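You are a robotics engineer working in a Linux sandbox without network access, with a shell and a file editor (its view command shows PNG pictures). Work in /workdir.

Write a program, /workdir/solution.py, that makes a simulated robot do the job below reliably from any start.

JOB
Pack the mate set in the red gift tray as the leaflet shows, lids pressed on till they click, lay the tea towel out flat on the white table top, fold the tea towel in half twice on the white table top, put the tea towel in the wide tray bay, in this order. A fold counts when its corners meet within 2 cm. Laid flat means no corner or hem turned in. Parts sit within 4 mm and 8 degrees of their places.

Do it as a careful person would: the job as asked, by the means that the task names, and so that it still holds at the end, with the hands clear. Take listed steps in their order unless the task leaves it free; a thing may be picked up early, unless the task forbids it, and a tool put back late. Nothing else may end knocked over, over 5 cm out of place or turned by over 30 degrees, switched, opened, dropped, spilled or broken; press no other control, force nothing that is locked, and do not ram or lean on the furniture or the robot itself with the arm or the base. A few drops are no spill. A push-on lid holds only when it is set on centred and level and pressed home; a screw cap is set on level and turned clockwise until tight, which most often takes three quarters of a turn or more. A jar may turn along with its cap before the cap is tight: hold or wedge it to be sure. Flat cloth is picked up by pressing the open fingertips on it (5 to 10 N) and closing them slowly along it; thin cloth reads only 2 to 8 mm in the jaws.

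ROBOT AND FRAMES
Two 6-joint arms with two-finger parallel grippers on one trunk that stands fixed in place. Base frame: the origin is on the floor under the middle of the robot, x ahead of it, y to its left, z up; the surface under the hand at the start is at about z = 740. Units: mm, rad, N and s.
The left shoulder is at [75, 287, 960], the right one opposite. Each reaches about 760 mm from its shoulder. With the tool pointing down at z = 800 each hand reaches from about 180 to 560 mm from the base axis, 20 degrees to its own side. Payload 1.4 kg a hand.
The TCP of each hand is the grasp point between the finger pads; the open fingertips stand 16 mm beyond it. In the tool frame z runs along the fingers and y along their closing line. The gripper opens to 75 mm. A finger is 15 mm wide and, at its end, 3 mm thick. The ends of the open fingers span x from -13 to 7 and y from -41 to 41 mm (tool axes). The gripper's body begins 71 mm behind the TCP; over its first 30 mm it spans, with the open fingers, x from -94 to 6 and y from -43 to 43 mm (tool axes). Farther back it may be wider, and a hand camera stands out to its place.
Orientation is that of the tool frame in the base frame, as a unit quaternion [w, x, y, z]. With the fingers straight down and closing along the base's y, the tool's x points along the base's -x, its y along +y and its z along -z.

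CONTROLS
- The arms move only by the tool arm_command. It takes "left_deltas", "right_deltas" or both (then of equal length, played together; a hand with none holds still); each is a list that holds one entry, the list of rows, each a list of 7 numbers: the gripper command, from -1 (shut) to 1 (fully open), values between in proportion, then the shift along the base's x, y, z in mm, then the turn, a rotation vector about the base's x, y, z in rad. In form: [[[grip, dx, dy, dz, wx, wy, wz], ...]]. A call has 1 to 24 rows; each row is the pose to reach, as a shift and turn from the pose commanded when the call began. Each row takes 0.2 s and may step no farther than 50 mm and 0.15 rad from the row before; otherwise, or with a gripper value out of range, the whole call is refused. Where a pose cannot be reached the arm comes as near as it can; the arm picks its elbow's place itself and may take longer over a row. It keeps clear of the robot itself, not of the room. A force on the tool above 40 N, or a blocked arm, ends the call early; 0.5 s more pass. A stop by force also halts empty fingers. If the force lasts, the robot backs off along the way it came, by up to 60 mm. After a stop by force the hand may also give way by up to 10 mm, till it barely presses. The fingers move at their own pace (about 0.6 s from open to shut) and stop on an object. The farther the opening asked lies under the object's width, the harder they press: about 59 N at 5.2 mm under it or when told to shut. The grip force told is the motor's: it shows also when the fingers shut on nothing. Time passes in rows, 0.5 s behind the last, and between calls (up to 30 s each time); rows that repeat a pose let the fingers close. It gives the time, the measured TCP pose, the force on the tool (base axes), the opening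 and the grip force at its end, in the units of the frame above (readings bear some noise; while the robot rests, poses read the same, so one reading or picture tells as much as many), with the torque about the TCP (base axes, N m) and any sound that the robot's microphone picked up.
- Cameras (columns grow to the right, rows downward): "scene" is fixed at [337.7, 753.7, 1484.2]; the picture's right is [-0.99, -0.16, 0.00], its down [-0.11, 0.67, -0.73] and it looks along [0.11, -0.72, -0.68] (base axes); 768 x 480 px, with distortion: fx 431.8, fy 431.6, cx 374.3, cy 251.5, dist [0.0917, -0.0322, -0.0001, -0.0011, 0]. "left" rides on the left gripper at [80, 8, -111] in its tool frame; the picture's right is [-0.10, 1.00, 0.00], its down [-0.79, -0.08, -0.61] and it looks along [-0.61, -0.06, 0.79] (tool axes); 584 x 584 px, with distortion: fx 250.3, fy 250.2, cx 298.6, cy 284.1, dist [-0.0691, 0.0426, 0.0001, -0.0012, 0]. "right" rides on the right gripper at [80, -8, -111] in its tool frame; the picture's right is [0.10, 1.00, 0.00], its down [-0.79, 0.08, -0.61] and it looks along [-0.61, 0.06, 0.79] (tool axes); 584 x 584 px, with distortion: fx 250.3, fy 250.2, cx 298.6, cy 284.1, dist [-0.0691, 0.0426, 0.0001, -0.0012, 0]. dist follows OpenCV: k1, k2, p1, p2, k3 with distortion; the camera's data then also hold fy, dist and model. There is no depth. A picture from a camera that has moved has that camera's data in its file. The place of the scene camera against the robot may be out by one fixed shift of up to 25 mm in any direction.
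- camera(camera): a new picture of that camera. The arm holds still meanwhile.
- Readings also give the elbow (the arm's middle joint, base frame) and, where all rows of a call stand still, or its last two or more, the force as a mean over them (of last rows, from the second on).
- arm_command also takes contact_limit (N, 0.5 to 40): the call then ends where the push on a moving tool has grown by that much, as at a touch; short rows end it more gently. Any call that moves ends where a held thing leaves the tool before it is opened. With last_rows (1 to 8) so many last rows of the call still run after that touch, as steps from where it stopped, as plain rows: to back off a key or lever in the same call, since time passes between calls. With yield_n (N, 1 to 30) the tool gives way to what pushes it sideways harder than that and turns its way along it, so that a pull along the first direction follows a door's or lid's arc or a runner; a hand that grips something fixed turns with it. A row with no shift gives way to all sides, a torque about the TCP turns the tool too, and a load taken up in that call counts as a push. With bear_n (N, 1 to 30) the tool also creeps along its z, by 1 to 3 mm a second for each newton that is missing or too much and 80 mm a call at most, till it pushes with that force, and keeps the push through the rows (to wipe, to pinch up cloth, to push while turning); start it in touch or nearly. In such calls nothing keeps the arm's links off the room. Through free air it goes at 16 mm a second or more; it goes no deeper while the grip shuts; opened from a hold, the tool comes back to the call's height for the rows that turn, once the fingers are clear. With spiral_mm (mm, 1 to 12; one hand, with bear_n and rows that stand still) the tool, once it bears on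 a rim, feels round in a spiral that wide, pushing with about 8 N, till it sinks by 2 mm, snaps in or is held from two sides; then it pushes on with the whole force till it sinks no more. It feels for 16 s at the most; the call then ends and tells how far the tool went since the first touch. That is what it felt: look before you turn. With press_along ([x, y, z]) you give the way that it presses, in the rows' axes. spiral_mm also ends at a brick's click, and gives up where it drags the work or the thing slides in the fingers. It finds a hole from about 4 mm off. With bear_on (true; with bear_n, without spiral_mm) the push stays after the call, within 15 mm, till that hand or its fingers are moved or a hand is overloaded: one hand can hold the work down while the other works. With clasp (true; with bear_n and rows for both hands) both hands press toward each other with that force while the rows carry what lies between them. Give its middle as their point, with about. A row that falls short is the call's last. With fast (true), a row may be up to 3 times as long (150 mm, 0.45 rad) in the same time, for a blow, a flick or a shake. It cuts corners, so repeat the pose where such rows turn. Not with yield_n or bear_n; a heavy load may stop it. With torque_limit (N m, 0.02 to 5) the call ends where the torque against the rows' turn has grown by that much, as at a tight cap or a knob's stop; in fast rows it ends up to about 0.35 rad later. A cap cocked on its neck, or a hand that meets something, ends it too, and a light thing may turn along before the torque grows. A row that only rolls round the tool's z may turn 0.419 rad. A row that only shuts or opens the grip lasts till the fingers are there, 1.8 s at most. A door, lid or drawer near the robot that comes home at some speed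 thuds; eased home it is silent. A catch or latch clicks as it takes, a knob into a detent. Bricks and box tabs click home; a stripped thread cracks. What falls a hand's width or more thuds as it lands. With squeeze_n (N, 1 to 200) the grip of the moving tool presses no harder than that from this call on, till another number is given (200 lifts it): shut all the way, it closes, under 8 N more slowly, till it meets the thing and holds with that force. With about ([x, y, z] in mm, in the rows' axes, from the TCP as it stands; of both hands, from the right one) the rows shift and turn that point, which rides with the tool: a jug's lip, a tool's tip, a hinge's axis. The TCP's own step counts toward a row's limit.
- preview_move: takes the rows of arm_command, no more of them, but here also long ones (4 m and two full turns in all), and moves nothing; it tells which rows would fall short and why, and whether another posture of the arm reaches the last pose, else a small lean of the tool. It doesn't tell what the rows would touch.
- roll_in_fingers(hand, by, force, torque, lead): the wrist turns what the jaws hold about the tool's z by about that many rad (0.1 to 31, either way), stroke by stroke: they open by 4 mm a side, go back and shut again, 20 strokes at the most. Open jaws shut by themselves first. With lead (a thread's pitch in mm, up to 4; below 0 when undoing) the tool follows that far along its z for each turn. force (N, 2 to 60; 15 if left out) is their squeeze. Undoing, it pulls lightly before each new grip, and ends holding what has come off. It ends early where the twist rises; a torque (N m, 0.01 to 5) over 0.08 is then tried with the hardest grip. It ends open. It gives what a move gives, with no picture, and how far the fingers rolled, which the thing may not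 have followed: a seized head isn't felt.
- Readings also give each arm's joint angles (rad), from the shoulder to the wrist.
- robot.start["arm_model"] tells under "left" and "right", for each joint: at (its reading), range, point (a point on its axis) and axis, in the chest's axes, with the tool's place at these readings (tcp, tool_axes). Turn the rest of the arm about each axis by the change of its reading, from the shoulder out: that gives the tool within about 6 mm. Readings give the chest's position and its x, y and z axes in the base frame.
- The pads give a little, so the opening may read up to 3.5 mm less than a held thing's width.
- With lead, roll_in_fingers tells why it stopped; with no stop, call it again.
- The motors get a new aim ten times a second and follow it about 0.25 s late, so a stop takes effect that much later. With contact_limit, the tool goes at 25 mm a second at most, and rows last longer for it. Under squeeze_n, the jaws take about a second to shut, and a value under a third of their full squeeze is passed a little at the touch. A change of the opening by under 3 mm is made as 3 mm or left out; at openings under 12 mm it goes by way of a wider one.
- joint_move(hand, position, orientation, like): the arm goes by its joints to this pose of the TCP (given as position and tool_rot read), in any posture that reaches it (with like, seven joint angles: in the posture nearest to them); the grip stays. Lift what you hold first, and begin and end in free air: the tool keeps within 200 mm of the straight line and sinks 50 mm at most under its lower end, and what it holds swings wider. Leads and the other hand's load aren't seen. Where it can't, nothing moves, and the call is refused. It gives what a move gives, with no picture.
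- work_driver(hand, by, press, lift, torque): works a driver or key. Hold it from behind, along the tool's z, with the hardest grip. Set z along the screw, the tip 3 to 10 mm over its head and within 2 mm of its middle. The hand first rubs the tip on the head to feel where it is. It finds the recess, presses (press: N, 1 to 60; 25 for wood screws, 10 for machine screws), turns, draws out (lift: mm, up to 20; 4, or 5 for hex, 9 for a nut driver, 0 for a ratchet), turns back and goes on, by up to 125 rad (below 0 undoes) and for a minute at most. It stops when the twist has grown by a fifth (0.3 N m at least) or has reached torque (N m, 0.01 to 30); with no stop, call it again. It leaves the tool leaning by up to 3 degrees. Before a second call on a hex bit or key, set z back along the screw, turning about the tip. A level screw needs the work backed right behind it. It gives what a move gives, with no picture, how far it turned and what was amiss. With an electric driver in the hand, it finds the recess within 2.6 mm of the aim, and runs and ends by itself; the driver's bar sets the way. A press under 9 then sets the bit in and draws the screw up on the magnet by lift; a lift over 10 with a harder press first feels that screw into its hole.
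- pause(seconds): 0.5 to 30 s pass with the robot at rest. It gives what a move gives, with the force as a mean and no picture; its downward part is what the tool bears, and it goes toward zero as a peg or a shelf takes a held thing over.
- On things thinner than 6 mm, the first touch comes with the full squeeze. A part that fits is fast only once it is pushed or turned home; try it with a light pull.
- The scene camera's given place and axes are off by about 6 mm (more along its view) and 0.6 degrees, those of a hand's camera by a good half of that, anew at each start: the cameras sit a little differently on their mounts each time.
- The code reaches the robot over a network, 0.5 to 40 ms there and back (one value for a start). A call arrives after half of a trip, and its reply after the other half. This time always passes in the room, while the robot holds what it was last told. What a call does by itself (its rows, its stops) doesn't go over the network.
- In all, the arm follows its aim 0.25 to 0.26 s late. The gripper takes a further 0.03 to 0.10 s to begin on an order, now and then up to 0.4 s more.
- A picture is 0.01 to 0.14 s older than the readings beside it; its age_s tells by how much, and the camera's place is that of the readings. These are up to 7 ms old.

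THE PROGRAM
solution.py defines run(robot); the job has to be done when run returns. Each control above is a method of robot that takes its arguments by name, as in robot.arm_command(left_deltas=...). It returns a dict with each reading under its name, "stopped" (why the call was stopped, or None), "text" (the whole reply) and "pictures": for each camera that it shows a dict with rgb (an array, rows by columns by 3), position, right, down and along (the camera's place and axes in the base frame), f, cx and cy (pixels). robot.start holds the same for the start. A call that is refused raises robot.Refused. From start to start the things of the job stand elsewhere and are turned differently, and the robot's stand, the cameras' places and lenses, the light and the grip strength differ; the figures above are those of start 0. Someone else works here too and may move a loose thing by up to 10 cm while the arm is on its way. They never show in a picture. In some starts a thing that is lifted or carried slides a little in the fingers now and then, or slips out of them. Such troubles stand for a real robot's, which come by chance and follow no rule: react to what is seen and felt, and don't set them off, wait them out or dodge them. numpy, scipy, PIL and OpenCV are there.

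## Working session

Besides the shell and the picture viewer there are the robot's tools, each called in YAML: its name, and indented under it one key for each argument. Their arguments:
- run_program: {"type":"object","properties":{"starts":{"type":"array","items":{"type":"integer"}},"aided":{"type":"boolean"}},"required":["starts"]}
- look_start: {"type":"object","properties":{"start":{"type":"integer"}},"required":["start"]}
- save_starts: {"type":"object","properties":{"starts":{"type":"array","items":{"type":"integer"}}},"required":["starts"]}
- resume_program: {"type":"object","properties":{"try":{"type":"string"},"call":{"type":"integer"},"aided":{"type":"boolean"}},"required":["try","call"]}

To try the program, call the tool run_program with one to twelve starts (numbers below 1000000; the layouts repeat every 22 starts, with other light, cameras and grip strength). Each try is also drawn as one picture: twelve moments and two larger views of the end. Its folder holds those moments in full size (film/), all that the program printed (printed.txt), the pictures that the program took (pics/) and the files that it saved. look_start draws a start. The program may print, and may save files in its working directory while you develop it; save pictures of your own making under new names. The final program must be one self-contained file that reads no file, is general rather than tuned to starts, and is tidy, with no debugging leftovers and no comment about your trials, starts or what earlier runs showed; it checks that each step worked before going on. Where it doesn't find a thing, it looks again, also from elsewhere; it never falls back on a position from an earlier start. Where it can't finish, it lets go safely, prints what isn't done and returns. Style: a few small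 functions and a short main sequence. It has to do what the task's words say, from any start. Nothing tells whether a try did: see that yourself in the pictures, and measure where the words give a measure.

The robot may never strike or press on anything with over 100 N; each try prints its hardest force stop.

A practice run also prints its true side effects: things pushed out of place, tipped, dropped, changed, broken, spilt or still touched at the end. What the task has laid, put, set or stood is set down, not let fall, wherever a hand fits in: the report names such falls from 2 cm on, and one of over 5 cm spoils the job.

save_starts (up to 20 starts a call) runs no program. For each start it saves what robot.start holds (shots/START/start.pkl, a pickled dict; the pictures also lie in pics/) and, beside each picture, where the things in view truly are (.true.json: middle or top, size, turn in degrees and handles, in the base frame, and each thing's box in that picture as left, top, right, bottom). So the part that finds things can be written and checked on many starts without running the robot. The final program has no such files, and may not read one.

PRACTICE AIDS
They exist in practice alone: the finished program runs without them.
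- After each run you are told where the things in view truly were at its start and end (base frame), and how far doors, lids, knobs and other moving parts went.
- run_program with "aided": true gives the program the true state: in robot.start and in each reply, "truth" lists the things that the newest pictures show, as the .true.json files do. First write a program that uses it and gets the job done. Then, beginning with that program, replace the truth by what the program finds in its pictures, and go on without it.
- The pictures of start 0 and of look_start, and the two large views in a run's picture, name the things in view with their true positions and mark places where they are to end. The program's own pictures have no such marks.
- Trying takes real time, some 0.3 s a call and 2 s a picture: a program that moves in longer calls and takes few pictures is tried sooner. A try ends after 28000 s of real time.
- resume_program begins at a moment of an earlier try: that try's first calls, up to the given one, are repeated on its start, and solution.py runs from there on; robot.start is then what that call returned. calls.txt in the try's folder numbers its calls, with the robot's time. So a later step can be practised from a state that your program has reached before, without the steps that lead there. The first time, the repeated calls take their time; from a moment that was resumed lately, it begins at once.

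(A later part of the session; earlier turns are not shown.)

View /workdir/v/a.png

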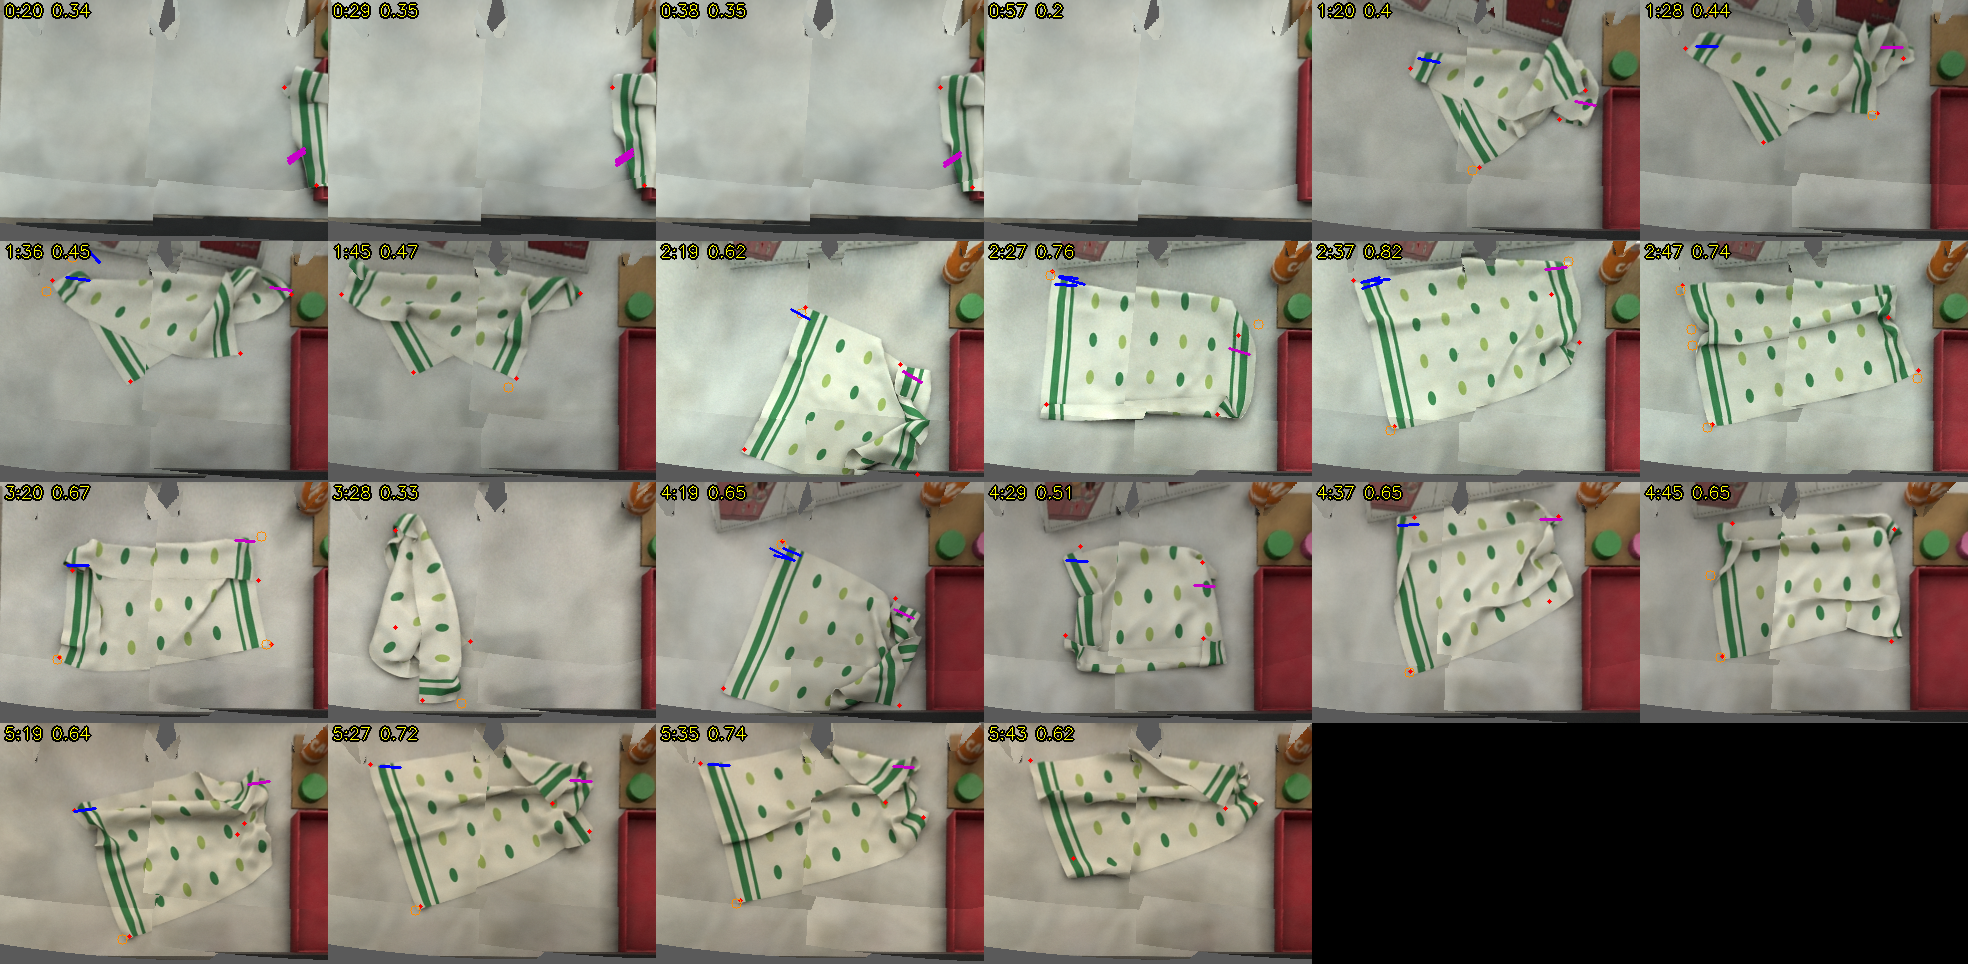

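```bash
cd /workdir; ls; wc -l src/*.py; cat src/hands.py
```

```text
build.py
dev
pics
runs
shots
solution.py
src
start0
v
   288 src/core.py
    56 src/debug.py
    17 src/exp.py
   145 src/fold.py
    74 src/fold_v2.py
   344 src/hands.py
   210 src/hands_old.py
   309 src/hands_v2.py
   318 src/pack.py
   130 src/parts.py
    16 src/state.py
   105 src/towel.py
    89 src/towel_v2.py
   127 src/tray.py
   138 src/vision.py
    52 src/x1.py
    67 src/x10.py
    45 src/x11.py
    24 src/x12.py
    39 src/x13.py
    23 src/x14.py
    28 src/x15.py
     6 src/x16.py
    70 src/x2.py
    18 src/x3.py
    14 src/x4.py
    67 src/x5.py
    65 src/x6.py
    43 src/x7.py
    46 src/x8.py
    29 src/x9.py
  3002 total


# ---------------------------------------------------------------- handling cloth

def tip_at(point, frame):
    """The hand's pose with its fingertips at this point."""
    return point - frame @ [7 * np.clip(-12 * frame[2, 0], -1, 1), 0, 16], frame


def tips(arm):
    return 2 * arm.point - tip_at(arm.point, arm.frame)[0]


def yaw_of(frame):
    return wrap(heading(frame[:, 1]) - 90)


def pinch_pose(arm, point, yaw, leeway=10):
    """The point, or else the nearest that can be reached, with a steep frame near this yaw that has level fingertips."""
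    best = np.clip((point[0] - 480) / 4, 0, 16) * np.cos(np.radians(yaw))
    options = sorted(product(range(-leeway, leeway + 1, 10), range(-36, 61, 4)), key=lambda pair: abs(pair[0]) + abs(pair[1] - best))
    for shift in range(0, 80, 8):
        spot = np.maximum(point + shift * unit(at([390, point[1]], point[2]) - point), [205, -1000, 0])
        for swing, tilt in options:
            poses = [tip_at(at(spot, TABLE + z), facing(yaw + swing, tilt)) for z in (0, 60)]
            if all(arm.reaches(*pose, 0.04) and off_base(pose) > 0 for pose in poses):
                return spot, poses[0][1]
    raise Trouble(f"the {arm.name} hand cannot reach the towel")


def sweep(paths, frames, step=30.0, within=12.0):
    """Takes the fingertips along these points; the hands lean away from the given frames only as reach demands."""
    def pose(arm, point):
        return tip_at(point, arm.leaned(tip_at(point, frames[arm])[0], frames[arm]))

    return travel({arm: [pose(arm, np.maximum(point, [195, -1000, 0])) for point in points] for arm, points in paths.items()}, step, within)


def towel_view(bench, arm, pose):
    """A picture from this pose of the open hand, without the packed half of the tray."""
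    arm.gap = 75
    move(arm, pose[0], arm.leaned(*pose), step=45, within=25)
    view = View(arm)
    view.hide(placed(bench.tray, [(x, y, z) for x in (-150, 150) for y in (-212, -40) for z in (0, 100)]))
    hide_board(view)  #D
    return view


def look_down(bench, arm, point, frame, height=165):
    """A close picture of a place on the table, from a hand that stands much as it will when it grips there."""
    return towel_view(bench, arm, (at(point, CLOTH) - frame @ [35, 0, height], frame))


def hover(spots, heights):
    return {arm: [tip_at(at(point, TABLE + z), frame) for z in heights] for arm, (point, frame) in spots.items()}


def close_on(spots, push=7):
    """Presses the open fingertips on the cloth, closes them along it and lifts a little. Tells whether they hold it."""
    def rows(heights):
        return {arm: [tip_at(at(point, floor[arm] + z), frame) for z in heights] for arm, (point, frame) in spots.items()}

    floor = {arm: tips(arm)[2] for arm in spots}
    say('floor', [round(float(z - TABLE), 1) for z in floor.values()])  #D
    for _ in range(8):
        gaps = {arm: np.linspace(min(arm.opening - 4, arm.gap), 0, 2 + int(max(arm.opening for arm in spots) / 5)) for arm in spots}
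        gaps = {arm: [*np.where(steps > 12, steps, 0), 0, 0] for arm, steps in gaps.items()}
        if not play(rows([0] * len(gaps[next(iter(spots))])), gaps, push)["stopped"]:
            break
    play(rows([0, 0, 6, 12, 12]), pushes=[3, 0, 0, 0, 0])
    say('held', [(arm.opening, arm.grip) for arm in spots])  #D
    return has_cloth(*spots)


def pinch(spots, gap, push=7, above=80):
    """Comes down on these spots, each a point and a frame, with the fingers this far open, and pinches the cloth."""
    for arm in spots:
        arm.gap = gap
    travel(hover(spots, [above, 25]), 40, 4)
    play(hover(spots, [16, 8, 3, 2, 2, 2]), pushes=[0, 0, 0, 2, 4, 5])
    return close_on(spots, push)


def pinch_corners(corners, gap=40):
    """Pinches corners. The fingers come from within and open there, so that they first lay over what stands up."""
    def rows(way):
        return {arm: [tip_at(at(point + corners[arm][1] @ [x, y, 0], TABLE + z), frame) for x, y, z in way]
                for arm, (point, frame) in spots.items()}

    spots = {arm: pinch_pose(arm, placed(pose, CORNER_GRIP), heading(-pose[1][:, 0] * arm.side) - 90, 90) for arm, pose in corners.items()}
    for arm in spots:
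        arm.gap = 13
        say('take_end', arm.name, True, spots[arm][0], 0, round(yaw_of(spots[arm][1])), gap)  #D
    travel(rows([(22, 55, 75), (22, 52, 18)]), 40, 5)
    play(rows([(21, 40, 14), (20, 28, 12), (18, 16, 11), (17, 4, 10), (16, 0, 7), (16, 0, 3), (16, 0, 2)]), pushes=[0] * 5 + [1, 2])
    shares = np.linspace(0.2, 1, 5).tolist() + [1, 1]
    play(rows([(16 * (1 - share), 0, 2) for share in shares]), {arm: 13 + (gap - 13) * np.array(shares) for arm in spots}, [2] * 5 + [4, 5])
    return close_on(spots)


def has_cloth(*arms):
    return all(arm.gap < 9 and 0.7 < arm.opening < 22 and arm.grip > 1.5 for arm in arms)


def raise_hands(arms):
    """Draws the hands up from the table, round the robot's base plate."""
    sweep({arm: [np.maximum(tips(arm) + z * UP, [x, -1000, 0]) for x, z in ((215, 35), (262, 70), (280, 130))] for arm in arms},
          {arm: arm.frame for arm in arms}, 25, 40)


def release(arms, gap=50):
    """Opens the fingers just over the table and draws them up out of the cloth."""
    frames = {arm: facing(yaw_of(arm.frame)) for arm in arms}
    if any(tips(arm)[2] > TABLE + 45 for arm in arms):
        sweep({arm: [at(tips(arm), TABLE + 20)] for arm in arms}, frames)
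    fingers({arm: max(gap, arm.gap) for arm in arms})
    raise_hands(arms)


def park(arm):
    move(arm, np.array([330, 500 * arm.side, 990.0]), facing(15 * arm.side, 5), step=45, within=50)


def overview(bench, stacked=False):
    """The open corners and the green points of the towel, from four pictures of the left hand."""
    park(bench.right)
    corners, green = [], []
    for x, y in ((280, 400), (390, 400), (370, 110), (270, 90)):
        view = towel_view(bench, bench.left, (np.array([x, bench.right_edge + y, 1020]), facing(0, 6)))
        corners += [(length(pose[0] - view.eye[0]), pose) for pose in corners_in(view, stacked)]
        green.append(green_points(view))
    distinct = []
    for _, pose in sorted(corners, key=lambda entry: entry[0]):
        distinct += [] if corner_near(distinct, pose[0], 30) else [pose]
    say('corners', [c[0][:2].round() for c in distinct])  #D
    return distinct, np.vstack(green)


# ---------------------------------------------------------------- laying the towel out

CORNER_GRIP = np.array([29.0, 12.0, 0.0])
NEAR_EDGE = 208.0


def flat_corners(corners):
    """Near right, near left, far right and far left corner, if the towel lies flat in front of the robot; else None."""
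    for first in corners:
        places = placed(first, [[0, 0, 0], [TOWEL[0], 0, 0], [0, TOWEL[1], 0], [*TOWEL, 0]])
        four = [corner_near(corners, place, 70) for place in places]
        if first[1][1, 0] > 0.95 and first[1][0, 1] > 0 and all(four):
            misses = pdist([pose[0][:2] for pose in four]) - pdist(places)
            say('flat misses', misses)  #D
            if np.abs(misses).max() < 20:
                return four
    return None


def extremes(points):
    return points[list(np.unravel_index(cdist(points, points).argmax(), (len(points),) * 2))]


def take_end(bench, arm, end, along):
    """Pinches the corner, or else the outermost stripes, at one end of an edge. Returns the yaw for holding it, or None."""
    for attempt in range(3):
        yaw = heading(-along * arm.side) - 90
        view = look_down(bench, arm, end + 25 * along, pinch_pose(arm, end + 15 * along, yaw, 90)[1])
        green = green_points(view)
        corner = corner_near(corners_in(view), end, 60)
        green = green[green[:, 1] > bench.tray_edge + 10]
        if corner and corner[1][:, 0] @ along > 0.7 and attempt < 2:
            yaw = heading(-corner[1][:, 0] * arm.side) - 90
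            held = pinch_corners({arm: joined(corner, (np.array([4, 14, 0]) * attempt, np.eye(3)))}, 40 + 5 * attempt)
        elif len(green):
            outermost = green[length(green - end + 60 * along).argmin()]
            spot = pinch_pose(arm, green[length(green - outermost) < 38].mean(0) + 9 * attempt * along, yaw, 90)
            say('take_end', arm.name, False, spot[0], round(yaw), round(yaw_of(spot[1])), 46 + 6 * attempt)  #D
            held = pinch({arm: spot}, 46 + 6 * attempt)
        else:
            return None
        if held:
            return float(np.clip(wrap(yaw_of(arm.frame) - yaw), -90, 90))
        release([arm])
    return None


def take_stripe(bench, arm, near, outward, yaw, beside):
    """Pinches the hem at the end of a stripe, or this far to the right of it. Tells whether that worked."""
    for attempt in range(3):
        found = None
        for _ in range(3):
            view = look_down(bench, arm, near + 10 * outward, facing(yaw), 140)
            if found := stripe_end(view, near, outward):
                near, before = found[0], near
                say('stripe_end', *found, corners() + bench.d)  #D
                if length(near - before) < 35:
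                    break
        if found:
            point = near + (14 + 8 * attempt) * found[1] + beside * np.cross(found[1], UP)
            spot = pinch_pose(arm, np.maximum(point, [0, bench.tray_edge + 45, 0]), heading(found[1]), 90)
            say('take_end', arm.name, False, spot[0], 0, round(yaw_of(spot[1])), 42)  #D
            if pinch({arm: spot}, 42, above=110):
                return True
            release([arm])
    return False


def take_heap(bench, green):
    """Draws a heap open by the end of its top stripe and takes the hem that this lays bare. Returns the yaws for holding it."""
    left, right, middle = bench.left, bench.right, green.mean(0)
    if not take_stripe(bench, right, middle + [20, -80, 0], toward(-80), 70, 0):
        return {right: None}
    start, end = tips(right), max(middle[1] - 520, bench.tray_edge - 195)
    sweep({right: [start + [0, -20, 25], at(start + [10, -100, 0], TABLE + 150), [340, end + 130, TABLE + 230]]}, {right: facing(10, 10)})
    for y, z in ((130, 230), (65, 200)):  #D
        sweep({right: [[340, end + y, TABLE + z]]}, {right: facing(10, 10)}); look_down(bench, left, at([260, end + 330], CLOTH), facing(0), 200)  #D
    sweep({right: [[340, end, TABLE + 170]]}, {right: facing(10, 10)})
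    return {right: 0, left: 0 if take_stripe(bench, left, at([245, end + 320], CLOTH), toward(190), 0, V['beside']) else None}


def take_far_edge(bench, corners, green):
    """Takes the towel by the two ends of its far edge. Returns the yaws for holding it."""
    left, right = bench.left, bench.right
    ends = [green[(green @ toward(angle)).argmax()] for angle in (-45, 45)]
    if length(ends[0] - ends[1]) < 250:
        ends = sorted(extremes(green), key=lambda end: end @ toward(60))
    along = unit(ends[1] - ends[0])
    if (yaw := take_end(bench, right, ends[0], along)) is None:
        return {right: None}
    make_room(right, ends[1])
    return {right: yaw, left: take_end(bench, left, ends[1], -along)}


def make_room(right, target):
    """Swings the right hand, with its corner, round the place that the left hand is going to."""
    offset = at(tips(right) - target, 0)
    if offset[1] > -250:
        side = np.sign(offset[0])
        goal = target + [side * min(abs(offset[0]), np.sqrt(max(length(offset) ** 2 - 290 ** 2, 0))), -290, 0]
        raise_hands([right])
        sweep({right: [at([np.clip(goal[0], 290, 480), goal[1]], TABLE + 90)]}, {right: right.frame})


def stretch(bench, frames):
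    """Lifts the towel and draws the hands apart until it is taut. Returns the y of each hand, or None after a slip."""
    left, right = bench.left, bench.right
    start, span = bench.right_edge + 45, length(tips(left) - tips(right))
    raise_hands(frames)
    for wanted in np.arange(max(span - 25, 270), 580, 20):
        sweep({right: [[400, start, 960]], left: [[400, start + wanted, 960]]}, frames, within=40)
        span = tips(left)[1] - tips(right)[1]
        say('stretch', round(wanted), round(span))  #D
        if not has_cloth(left, right):
            return None
        if 9 < wanted - span < 40:
            break
    return {right: start, left: start + span - 6}


def draw(sides, frames, way, step=25):
    """Takes both hands side by side along a way of (x, height over the table)."""
    sweep({arm: [[x, y, TABLE + z] for x, z in way] for arm, y in sides.items()}, frames, step)


def smooth_out(arms):
    """Opens the fingers along the cloth, so that the outer ones draw the pinched corners flat."""
    play(hover({arm: (tips(arm), arm.frame) for arm in arms}, (5, 2, 2, 2)), pushes=[0, 1, 2, 2])
    gaps = np.linspace(12, 56, 6)
    play({arm: [tip_at(tips(arm) + arm.frame[:, 1] * arm.side * gap / 2, arm.frame) for gap in gaps] for arm in arms},
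         {arm: gaps for arm in arms}, 2)
    ease(*arms)


def taut_way(size, drag):
    """The way that lays a hanging cloth down taut: distances still to go, and heights. Its free edge slides by `drag`."""
    return [(size * left + drag * share, max(size * height, 10)) for left, share, height in (
        (1, 1, 1.06), (0.9, 1, 0.99), (0.73, 0.8, 0.9), (0.37, 0.5, 0.6), (0.135, 0.25, 0.3), (0.04, 0.1, 0.13), (0, 0, 0))]


LAYS = {"near": [(573, 360), (551, 315), (433, 205), (318, 103), (243, 35), (228, 20), (218, 10)],
        "far": [(543 - distance, height) for distance, height in taut_way(335, 20)],
        "over near": [(573, 360), (551, 315), (470, 235), (390, 150), (335, 85), (310, 58), (290, 42)],
        "over far": [(478 - distance, height) for distance, height in taut_way(290, 0)[:-1]]}


def lay_out(bench, yaws, how):
    """Lets the towel hang from both hands and draws it down onto the table, to its near or far side or turning it over."""
    frames = {arm: facing(yaw, 16 * (how == "far") * np.cos(np.radians(yaw))) for arm, yaw in yaws.items()}
    if sides := stretch(bench, frames):
        way = LAYS[how]
        draw(sides, frames, [(380, 410)] * 4)
        scene('hang')  #D
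        draw(sides, frames, [(way[0][0], 410), way[0], *way[:-2]])
        draw(sides, {arm: pinch_pose(arm, at([way[-1][0], sides[arm]], CLOTH), yaw)[1] for arm, yaw in yaws.items()}, way[-2:])
        scene('lay ' + how)  #D
        if way[-1][1] > 30:
            fingers({arm: 50 for arm in frames})
            draw(sides, frames, [(way[-1][0] + 35 * np.sign(way[-1][0] - way[0][0]), 40)])
        elif sides[bench.left] - sides[bench.right] < TOWEL[0] and all(abs(yaw) < 35 for yaw in yaws.values()):
            smooth_out(list(frames))
    release(list(frames))


def close_look(bench, arm, corner):
    """A corner's pose as the hand sees it from close by, or None."""
    yaw = heading(-corner[1][:, 0] * arm.side) - 90
    view = look_down(bench, arm, placed(corner, [25, 20, 0]), pinch_pose(arm, placed(corner, CORNER_GRIP), yaw, 90)[1], 130)
    return corner_near(corners_in(view), corner[0], 40)


def settle_corners(bench, two):
    """Pinches the right and the left corner of an edge and strokes them out, which takes their curl out."""
    corners = {arm: close_look(bench, arm, corner) or corner for arm, corner in zip((bench.right, bench.left), two)}
    pinch_corners(corners)
    smooth_out(list(corners))
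    release(list(corners))


def spread(bench):
    """Lifts and lays the towel until it lies flat. Returns its corners."""
    plan = list(V['plan'])
    for attempt in range(V['lays'] + 1):
        TAG[0] = 'T overview'  #D
        corners, green = overview(bench)
        if len(green) < 30:
            raise Trouble("the towel is not to be seen")
        if not plan and (four := flat_corners(corners)):
            TAG[0] = 'T settle'  #D
            settle_corners(bench, four[:2])
            TAG[0] = 'T check'  #D
            four = [close_look(bench, arm, corner) or corner for arm, corner in zip((bench.right, bench.left) * 2, four)]
            TAG[0] = 'T flat overview'; overview(bench); say('FLAT', attempt, corners_truth())  #D
            return four
        if attempt == V['lays']: break  #D
        park(bench.left)
        TAG[0] = 'T end'  #D
        heap = length(np.subtract(*extremes(green))) < 340
        if heap:
            plan = list(V['plan'])
        yaws = take_heap(bench, green) if heap else take_far_edge(bench, corners, green)
        if None in yaws.values():
            release([bench.right])
        else:
            lay_out(bench, yaws, plan.pop(0) if plan else "far")
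    raise Trouble("the towel does not lie flat")
```

```bash
cd /workdir; cat src/core.py; cat src/towel.py
```

```text
"""Packs the mate set in the gift tray, then spreads, folds and packs the tea towel."""
from itertools import product

import cv2
import numpy as np
from scipy.cluster.hierarchy import fclusterdata
from scipy.interpolate import CubicSpline
from scipy.ndimage import map_coordinates
from scipy.optimize import least_squares
from scipy.spatial.distance import cdist, pdist
from scipy.spatial.transform import Rotation

TABLE = 740.0
UP = np.array([0.0, 0.0, 1.0])
DOWN = np.diag([-1.0, 1.0, -1.0])


class Trouble(Exception):
    """A step could not be done."""


# ---------------------------------------------------------------- geometry

def turn(rotvec):
    return cv2.Rodrigues(np.asarray(rotvec, float))[0]


def turn_vector(matrix):
    return Rotation.from_matrix(matrix).as_rotvec()


def about(axis, angle):
    return turn(np.eye(3)[axis] * angle)


def unit(v):
    v = np.asarray(v, float)
    return v / (np.linalg.norm(v, axis=-1, keepdims=True) + 1e-9)


def length(v):
    return np.linalg.norm(v, axis=-1)


def at(point, z):
    return np.array([point[0], point[1], z], float)


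def heading(v):
    return np.degrees(np.arctan2(v[1], v[0]))


def toward(degrees):
    return np.array([np.cos(np.radians(degrees)), np.sin(np.radians(degrees)), 0.0])


def wrap(degrees, period=360):
    return (degrees + period / 2) % period - period / 2


def placed(pose, points):
    """Points of a thing's own frame, for the thing at this pose. A pose is a point and a frame."""
    return pose[0] + np.asarray(points, float) @ pose[1].T


def joined(first, second):
    return placed(first, second[0]), first[1] @ second[1]


def undone(pose):
    return -pose[0] @ pose[1], pose[1].T


def camera_pose(picture):
    left, _, right = np.linalg.svd(np.transpose([picture["right"], picture["down"], picture["along"]]))
    return np.array(picture["position"], float), left @ right


def facing(yaw, tilt=0.0):
    """Fingers down, camera looking toward `yaw`, fingertips swung forward by `tilt` degrees."""
    return about(2, np.radians(yaw)) @ about(1, -np.radians(tilt)) @ DOWN


# ---------------------------------------------------------------- arms

JOINT_LOW = np.array([-2.4, -1.35, 0.62, -1.45, -1.4, -1.96])
JOINT_HIGH = np.array([2.4, 1.95, 2.75, 1.45, 1.4, 1.96])
STIFFNESS = np.array([50.0, 75, 80, 10, 5, 5]) * 1000  # N mm per rad
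LEANS = sorted(product(range(-48, 100, 3), range(-30, 31, 10), range(-90, 91, 15)), key=lambda angles: np.abs(angles) @ [1, 1.4, 2.5])
HAND_BALLS = np.array([(x, side * y, z, radius) for side in (1, -1) for x, y, z, radius in (
    (4, 35, 12, 4), (-4, 35, 12, 4), (2, 37, -3, 4), (-14, 37, -3, 4), (0, 40, -22, 7), (-26, 40, -22, 7),
    (-4, 46, -42, 10), (-38, 46, -42, 10), (-10, 30, -84, 17), (-45, 30, -84, 17), (-80, 30, -84, 17),
    (-20, 50, -115, 25), (-70, 50, -115, 25), (80, 14, -120, 28), (35, 0, -125, 25), (60, 0, -70, 6), (42, 0, -35, 6))])


def forward(q):
    """Pose of the TCP, from the foot of the arm, at the joint angles q."""
    frame = about(2, q[0])
    point = frame @ [20, 0, 0]
    for angle, link in ((q[1], [0, 0, 264]), (q[2] - np.pi / 2, [245, 0, 60]), (q[3] - np.pi / 2, [0, 0, -74])):
        frame = frame @ about(1, angle)
        point = point + frame @ link
    frame = frame @ about(0, q[4]) @ about(2, -q[5])
    return point + frame @ [-44, 0, -166], frame @ DOWN


def inverse(point, frame):
    """Joint angles for a pose of the TCP; beyond its reach the arm is taken as stretched."""
    wrist = point - frame @ [44, 0, 166]
    swing = np.arctan2(wrist[1], wrist[0])
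    local = about(2, -swing) @ frame
    pitch = np.arctan2(local[0, 2], -local[2, 2])
    out = np.hypot(wrist[0], wrist[1]) - 20 - 74 * np.sin(pitch)
    up = wrist[2] + 74 * np.cos(pitch)
    upper, fore = 264, np.hypot(245, 60)
    bend = np.arccos(np.clip((out ** 2 + up ** 2 - upper ** 2 - fore ** 2) / (2 * upper * fore), -1, 1))
    shoulder = np.arctan2(out, up) - np.arctan2(fore * np.sin(bend), upper + fore * np.cos(bend))
    elbow = bend + np.arctan2(60, 245)
    return np.array([swing, shoulder, elbow, np.pi - pitch - shoulder - elbow,
                     np.arcsin(np.clip(local[1, 2], -1, 1)), np.arctan2(local[1, 0], local[1, 1])])


def friction(q):
    """How far each joint stays behind its command."""
    return np.radians([0.22, max(0.52, 0.0018 * (length(forward(q)[0][:2]) - 40)), 0.48, 0.43, 0.33, 0.33])


def give(q):
    """How far each joint gives way to a push of 1 N from below."""
    return np.array([forward(q + step)[0][2] - forward(q)[0][2] for step in np.eye(6) * 0.001]) * 1000 / STIFFNESS


def off_base(pose):
    """How far the hand stays from the robot's base plate, which overhangs the table."""
    x, y, z = placed(pose, HAND_BALLS[:, :3]).T
    return (length(np.maximum(np.c_[x - 163, np.abs(y) - 475, np.abs(z - 877) - 42], 0)) - HAND_BALLS[:, 3]).min()


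class Arm:
    """One arm. Its poses are true ones: the readings, corrected by what its camera has seen."""

    def __init__(self, robot, name):
        self.robot, self.name = robot, name
        self.side = 1 if name == "left" else -1
        self.foot = np.array([60.0, 300.0 * self.side, 960.0])
        self.errors = np.zeros(12)  # joint offsets, shift of the foot, turn of the camera
        self.lens_shift = np.zeros(3)
        self.white = np.full(3, 190.0)
        self.lag = self.lead = self.strain = np.zeros(6)
        self.read(robot.start)
        self.gap = self.opening
        self.mount = joined(undone(self.pose()), camera_pose(robot.start["pictures"][name]))

    def read(self, reply):
        w, x, y, z = reply[self.name + "_tool_rot"]
        self.q = inverse(reply[self.name + "_position"] - self.foot, Rotation.from_quat([x, y, z, w]).as_matrix())
        self.opening, self.grip = reply[self.name + "_opening"], reply[self.name + "_grasp_force"]
        self.force = np.array(reply[self.name + "_wrist_force"], float)

    def pose(self, q=None, errors=None):
        errors = self.errors if errors is None else errors
        point, frame = forward((self.q if q is None else q) + errors[:6])
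        return point + self.foot + errors[6:9], frame

    def eye(self, q=None, errors=None):
        """The true pose of the hand's camera."""
        errors = self.errors if errors is None else errors
        return joined(self.pose(q, errors), (self.mount[0] + self.lens_shift, self.mount[1] @ turn(errors[9:])))

    @property
    def point(self):
        return self.pose()[0]

    @property
    def frame(self):
        return self.pose()[1]

    def joints(self, point, frame):
        return inverse(point - self.foot - self.errors[6:9], frame) - self.errors[:6]

    def reaches(self, point, frame, margin=0.0):
        q = self.joints(point, frame)
        return bool(np.all(q > JOINT_LOW + margin) and np.all(q < JOINT_HIGH - margin))

    def bearing(self, point):
        return heading(np.asarray(point)[:2] - self.foot[:2])

    def leaned(self, point, frame):
        """The frame, swung outward, sideways or round just far enough for the arm to reach the point."""
        axes = np.radians([toward(self.bearing(point) - 90), toward(self.bearing(point))])
        for least, (*lean, spin) in product((0, -15), LEANS):
            swung = turn(lean @ axes) @ about(2, np.radians(spin)) @ frame
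            if self.reaches(point, swung) and off_base((point, swung)) > least:
                return swung
        raise Trouble(f"the {self.name} hand cannot reach {np.round(point)}")

    def commands(self, poses, pushes):
        """Joint angles to command for these true poses and downward pushes, each joint led by its friction."""
        q, lag, result = self.q + self.strain, self.lag - self.strain, []
        for pose, push in zip(poses, pushes):
            goal = self.joints(*pose)
            self.strain = -push * give(goal) if push else np.zeros(6)
            lag = np.clip(lag + 8 * (goal + self.strain - q), -friction(goal), friction(goal))
            q = goal + self.strain
            result.append(q + lag)
        self.lead = lag
        return result

    def follow(self, reply, command, touching):
        """Takes in a reply and keeps track of how far the command leads each joint."""
        self.read(reply)
        self.lag, band = command - self.q, friction(self.q)
        if reply["stopped"] or not touching:
            self.lag = np.where(np.abs(self.lead) > 0.95 * band, self.lead, np.clip(self.lag, -band, band))
            self.strain = np.zeros(6)


def between(start, end, share):
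    """The pose that lies this share of the way from one pose to another."""
    return (start[0] + (end[0] - start[0]) * share,
            turn(turn_vector(end[1] @ start[1].T) * share) @ start[1])


def in_rows(paths, step):
    """Cuts paths of equally many poses into rows that are no longer than `step`."""
    here = {arm: arm.pose() for arm in paths}
    rows = {arm: [] for arm in paths}
    for index in range(len(next(iter(paths.values())))):
        count = max(max(length(path[index][0] - here[arm][0]) / step,
                        length(turn_vector(path[index][1] @ here[arm][1].T)) / 0.1) for arm, path in paths.items())
        count = max(1, int(np.ceil(count)))
        for arm, path in paths.items():
            for k in range(1, count + 1):
                point, frame = between(here[arm], path[index], k / count)
                rows[arm].append((point, frame if arm.reaches(point, frame, -0.05) else arm.leaned(point, frame)))
            here[arm] = path[index]
    return rows


def play(rows, gaps=None, pushes=None, **options):
    """Sends rows of true poses, optionally with finger gaps and downward pushes, in as many calls as it takes."""
    count = len(next(iter(rows.values())))
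    touching, pushes = pushes is not None, np.zeros(count) + (0 if pushes is None else pushes)
    for first in range(0, count, 24):
        deltas, last = {}, {}
        for arm, poses in rows.items():
            origin = previous = forward(arm.q + arm.lag)
            deltas[arm.name + "_deltas"] = [lines := []]
            for k, command in enumerate(arm.commands(poses[first:first + 24], pushes[first:])):
                pose = forward(command)
                size = max(length(pose[0] - previous[0]) / 49, length(turn_vector(pose[1] @ previous[1].T)) / 0.145)
                previous = pose = between(previous, pose, 1 / max(size, 1))
                arm.gap = gaps[arm][first + k] if gaps and arm in gaps else arm.gap
                lines.append([float(v) for v in (np.clip(arm.gap / 37.5 - 1, -1, 1), *(pose[0] - origin[0]),
                                                 *turn_vector(pose[1] @ origin[1].T))])
            last[arm] = inverse(*previous)
        reply = arm.robot.arm_command(**deltas, **options)
        for arm in rows:
            arm.follow(reply, last[arm], touching)
        note(reply, rows, first, options)  #D
        if reply["stopped"]:
            break
    return reply


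def travel(paths, step=35.0, within=8.0, **options):
    """Moves one or both hands along their paths, and makes up for a miss at the end."""
    for _ in range(4):
        reply = play({arm: rows + rows[-1:] for arm, rows in in_rows(paths, step).items()}, **options)
        paths = {arm: path[-1:] for arm, path in paths.items()}
        if reply["stopped"] or all(length(arm.point - path[0][0]) < within for arm, path in paths.items()):
            break
    return reply


def move(arm, point, frame=None, **options):
    return travel({arm: [(np.asarray(point, float), arm.frame if frame is None else frame)]}, **options)


def fingers(gaps, rows=3, **options):
    """Takes the fingers of one or both hands to these gaps while the hands hold still."""
    return play({arm: [arm.pose()] * (rows + 1) for arm in gaps},
                {arm: [*np.linspace(arm.gap, gap, rows + 1)[1:], gap] for arm, gap in gaps.items()}, **options)


def ease(*arms):
    """Takes the push off hands that press on something."""
    return play({arm: [arm.pose()] * 4 for arm in arms}, pushes=0)


# ---------------------------------------------------------------- seeing the towel

TOWEL = np.array([460.0, 345.0])
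CLOTH = TABLE + 2
GREEN = (-1, 2, -1)
STRIPES = (18.6, 34.6), (46.0, 53.0)
DOTS = np.array([(x, y, 0) for x in np.linspace(101.5, 358.5, 5) for y in np.linspace(48, 297, 4)])
DOT_RADII = np.array([8.2, 15.8, 0])


def greens(view):
    mask = (view.tint(GREEN) > 0.42) & (view.g - view.r > -0.03) & (view.g - view.b > 0.12) & (view.g > -1.9)
    return cv2.medianBlur(np.uint8(mask), 3) & view.free


def green_points(view):
    """Points of the towel's stripes and dots, as they lie on the table."""
    pixels = pixels_of(greens(view))
    points = view.ground(pixels, CLOTH) if len(pixels) else np.zeros((0, 3))
    points = points[(np.abs(points[:, :2] - [390, 100]) < [270, 560]).all(1)]
    if len(points) < 30:
        return points[:0]
    points = points[::1 + len(points) // 1000]
    groups = fclusterdata(points, 85, "distance")
    return points[groups == np.bincount(groups).argmax()]


def stripe_end(view, near, outward):
    """The outer end of the largest piece of stripe near a point, and the direction along it from there; or None."""
    mask = greens(view)
    pixels = pixels_of(mask)
    if len(pixels):
        mask[tuple(pixels[length(view.ground(pixels, CLOTH) - near) > 200].T[::-1])] = 0
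    pixels = pixels_of(largest_patch(mask))
    if len(pixels) < 200:
        return None
    points = view.ground(pixels, CLOTH + 8)
    apart = length(points - points[(points @ outward).argmax()])
    last, piece = points[apart < 24], points[apart < 60]
    inward = np.linalg.eigh(np.cov(piece.T))[1][:, 2]
    inward *= np.sign(inward @ (piece.mean(0) - last.mean(0)) + 1e-9)
    return at(last.mean(0) + inward * np.percentile((last - last.mean(0)) @ inward, 3), CLOTH), inward


def corner_outline(view, eye):
    """A corner's own x runs along the long edge and its y along the short one."""
    curves = [DOTS[0] + circle(0, 1, 0, 340, 16) * DOT_RADII]
    for low, high in STRIPES:
        curves += [line([low, 95, 0], [low, 32, 0], 9), line([high, 32, 0], [high, 95, 0], 9)]
    layer = view.tint(GREEN)
    return [(points if eye[2] > 0 else points[::-1], layer) for points in curves]


def dots_in(view, height=CLOTH):
    """The middle of each dot in the picture, with the heading of its short axis."""
    count, labels = cv2.connectedComponents(greens(view))
    for label in range(1, count):
        points = view.ground(pixels_of(labels == label), height)
        if len(points) > 15:
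            sizes, axes = np.linalg.eigh(np.cov(points[:, :2].T))
            if np.all(np.abs(2 * np.sqrt(np.abs(sizes)) - DOT_RADII[:2]) < [4, 6]):
                yield points.mean(0), heading(axes[:, 0])


def by_dots(view, pose, spot, height=CLOTH):
    """A corner's pose, corrected so that the dots near this spot of the towel lie where they are seen; or None."""
    seen = np.array([middle for middle, _ in dots_in(view, height)]).reshape(-1, 3)
    seen = seen[(cdist(seen, placed(pose, DOTS)).min(1) < 28) & (length(seen - placed(pose, spot)) < 165)]
    if len(seen) < 2:
        return None
    expected = placed(pose, DOTS[cdist(seen, placed(pose, DOTS)).argmin(1)])
    first, second = (points - points.mean(0) for points in (expected, seen))
    swing = about(2, np.arctan2(np.cross(first, second)[:, 2].sum(), (first * second).sum()))
    say('dots', len(seen), seen.mean(0) - expected.mean(0), length(first @ swing.T - second).max().round(1))  #D
    return seen.mean(0) + swing @ (pose[0] - expected.mean(0)), swing @ pose[1]


def corners_in(view, stacked=False):
    """The poses of the corners that lie open. In a stack, stripes of a lower layer may show beyond a corner."""
    green, found = greens(view), []
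    stripe = line([26.6, 35, 0], [26.6, 90, 0], 8)
    beyond = np.array([[x, -y - 24 * stacked, 0] for x in range(6, 47, 5) for y in (8, 15)])

    def covered(pose, points, mask=green):
        return sample(mask, view.project(placed(pose, points)), 0).mean()

    for (middle, yaw), swing, flip in product(dots_in(view), (0, 180), (0, np.pi)):
        frame = about(2, np.radians(yaw + swing)) @ about(0, flip)
        guess = middle - frame @ DOTS[0], frame
        if covered(guess, stripe) > 0.3 and covered(guess, beyond) < 0.5:
            scale = 250 / length(guess[0] - view.eye[0])
            pose, share = fit([view], corner_outline, guess, [6, 6, 4, 3, 3, 5], (round(9 * scale), round(1 + 3 * scale), 2))
            SCORE.append((pose[0], round(share, 2), covered(pose, stripe), round(covered(pose, beyond, view.free - green), 2)))  #D
            if share > 0.68 and covered(pose, stripe) > 0.7 and covered(pose, beyond, view.free - green) > 0.9:
                frame = about(2, np.radians(heading(pose[1][:, 0]))) @ about(0, np.pi * (pose[1][2, 2] < 0))
                found.append((view.ground(view.project(pose[0]), CLOTH + 3 * stacked)[0], frame))
    return found


def corner_near(corners, point, reach):
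    """The corner nearest to a point, or None if there is none within reach."""
    apart = [length((pose[0] - point)[:2]) for pose in corners]
    return corners[np.argmin(apart)] if corners and min(apart) < reach else None
```

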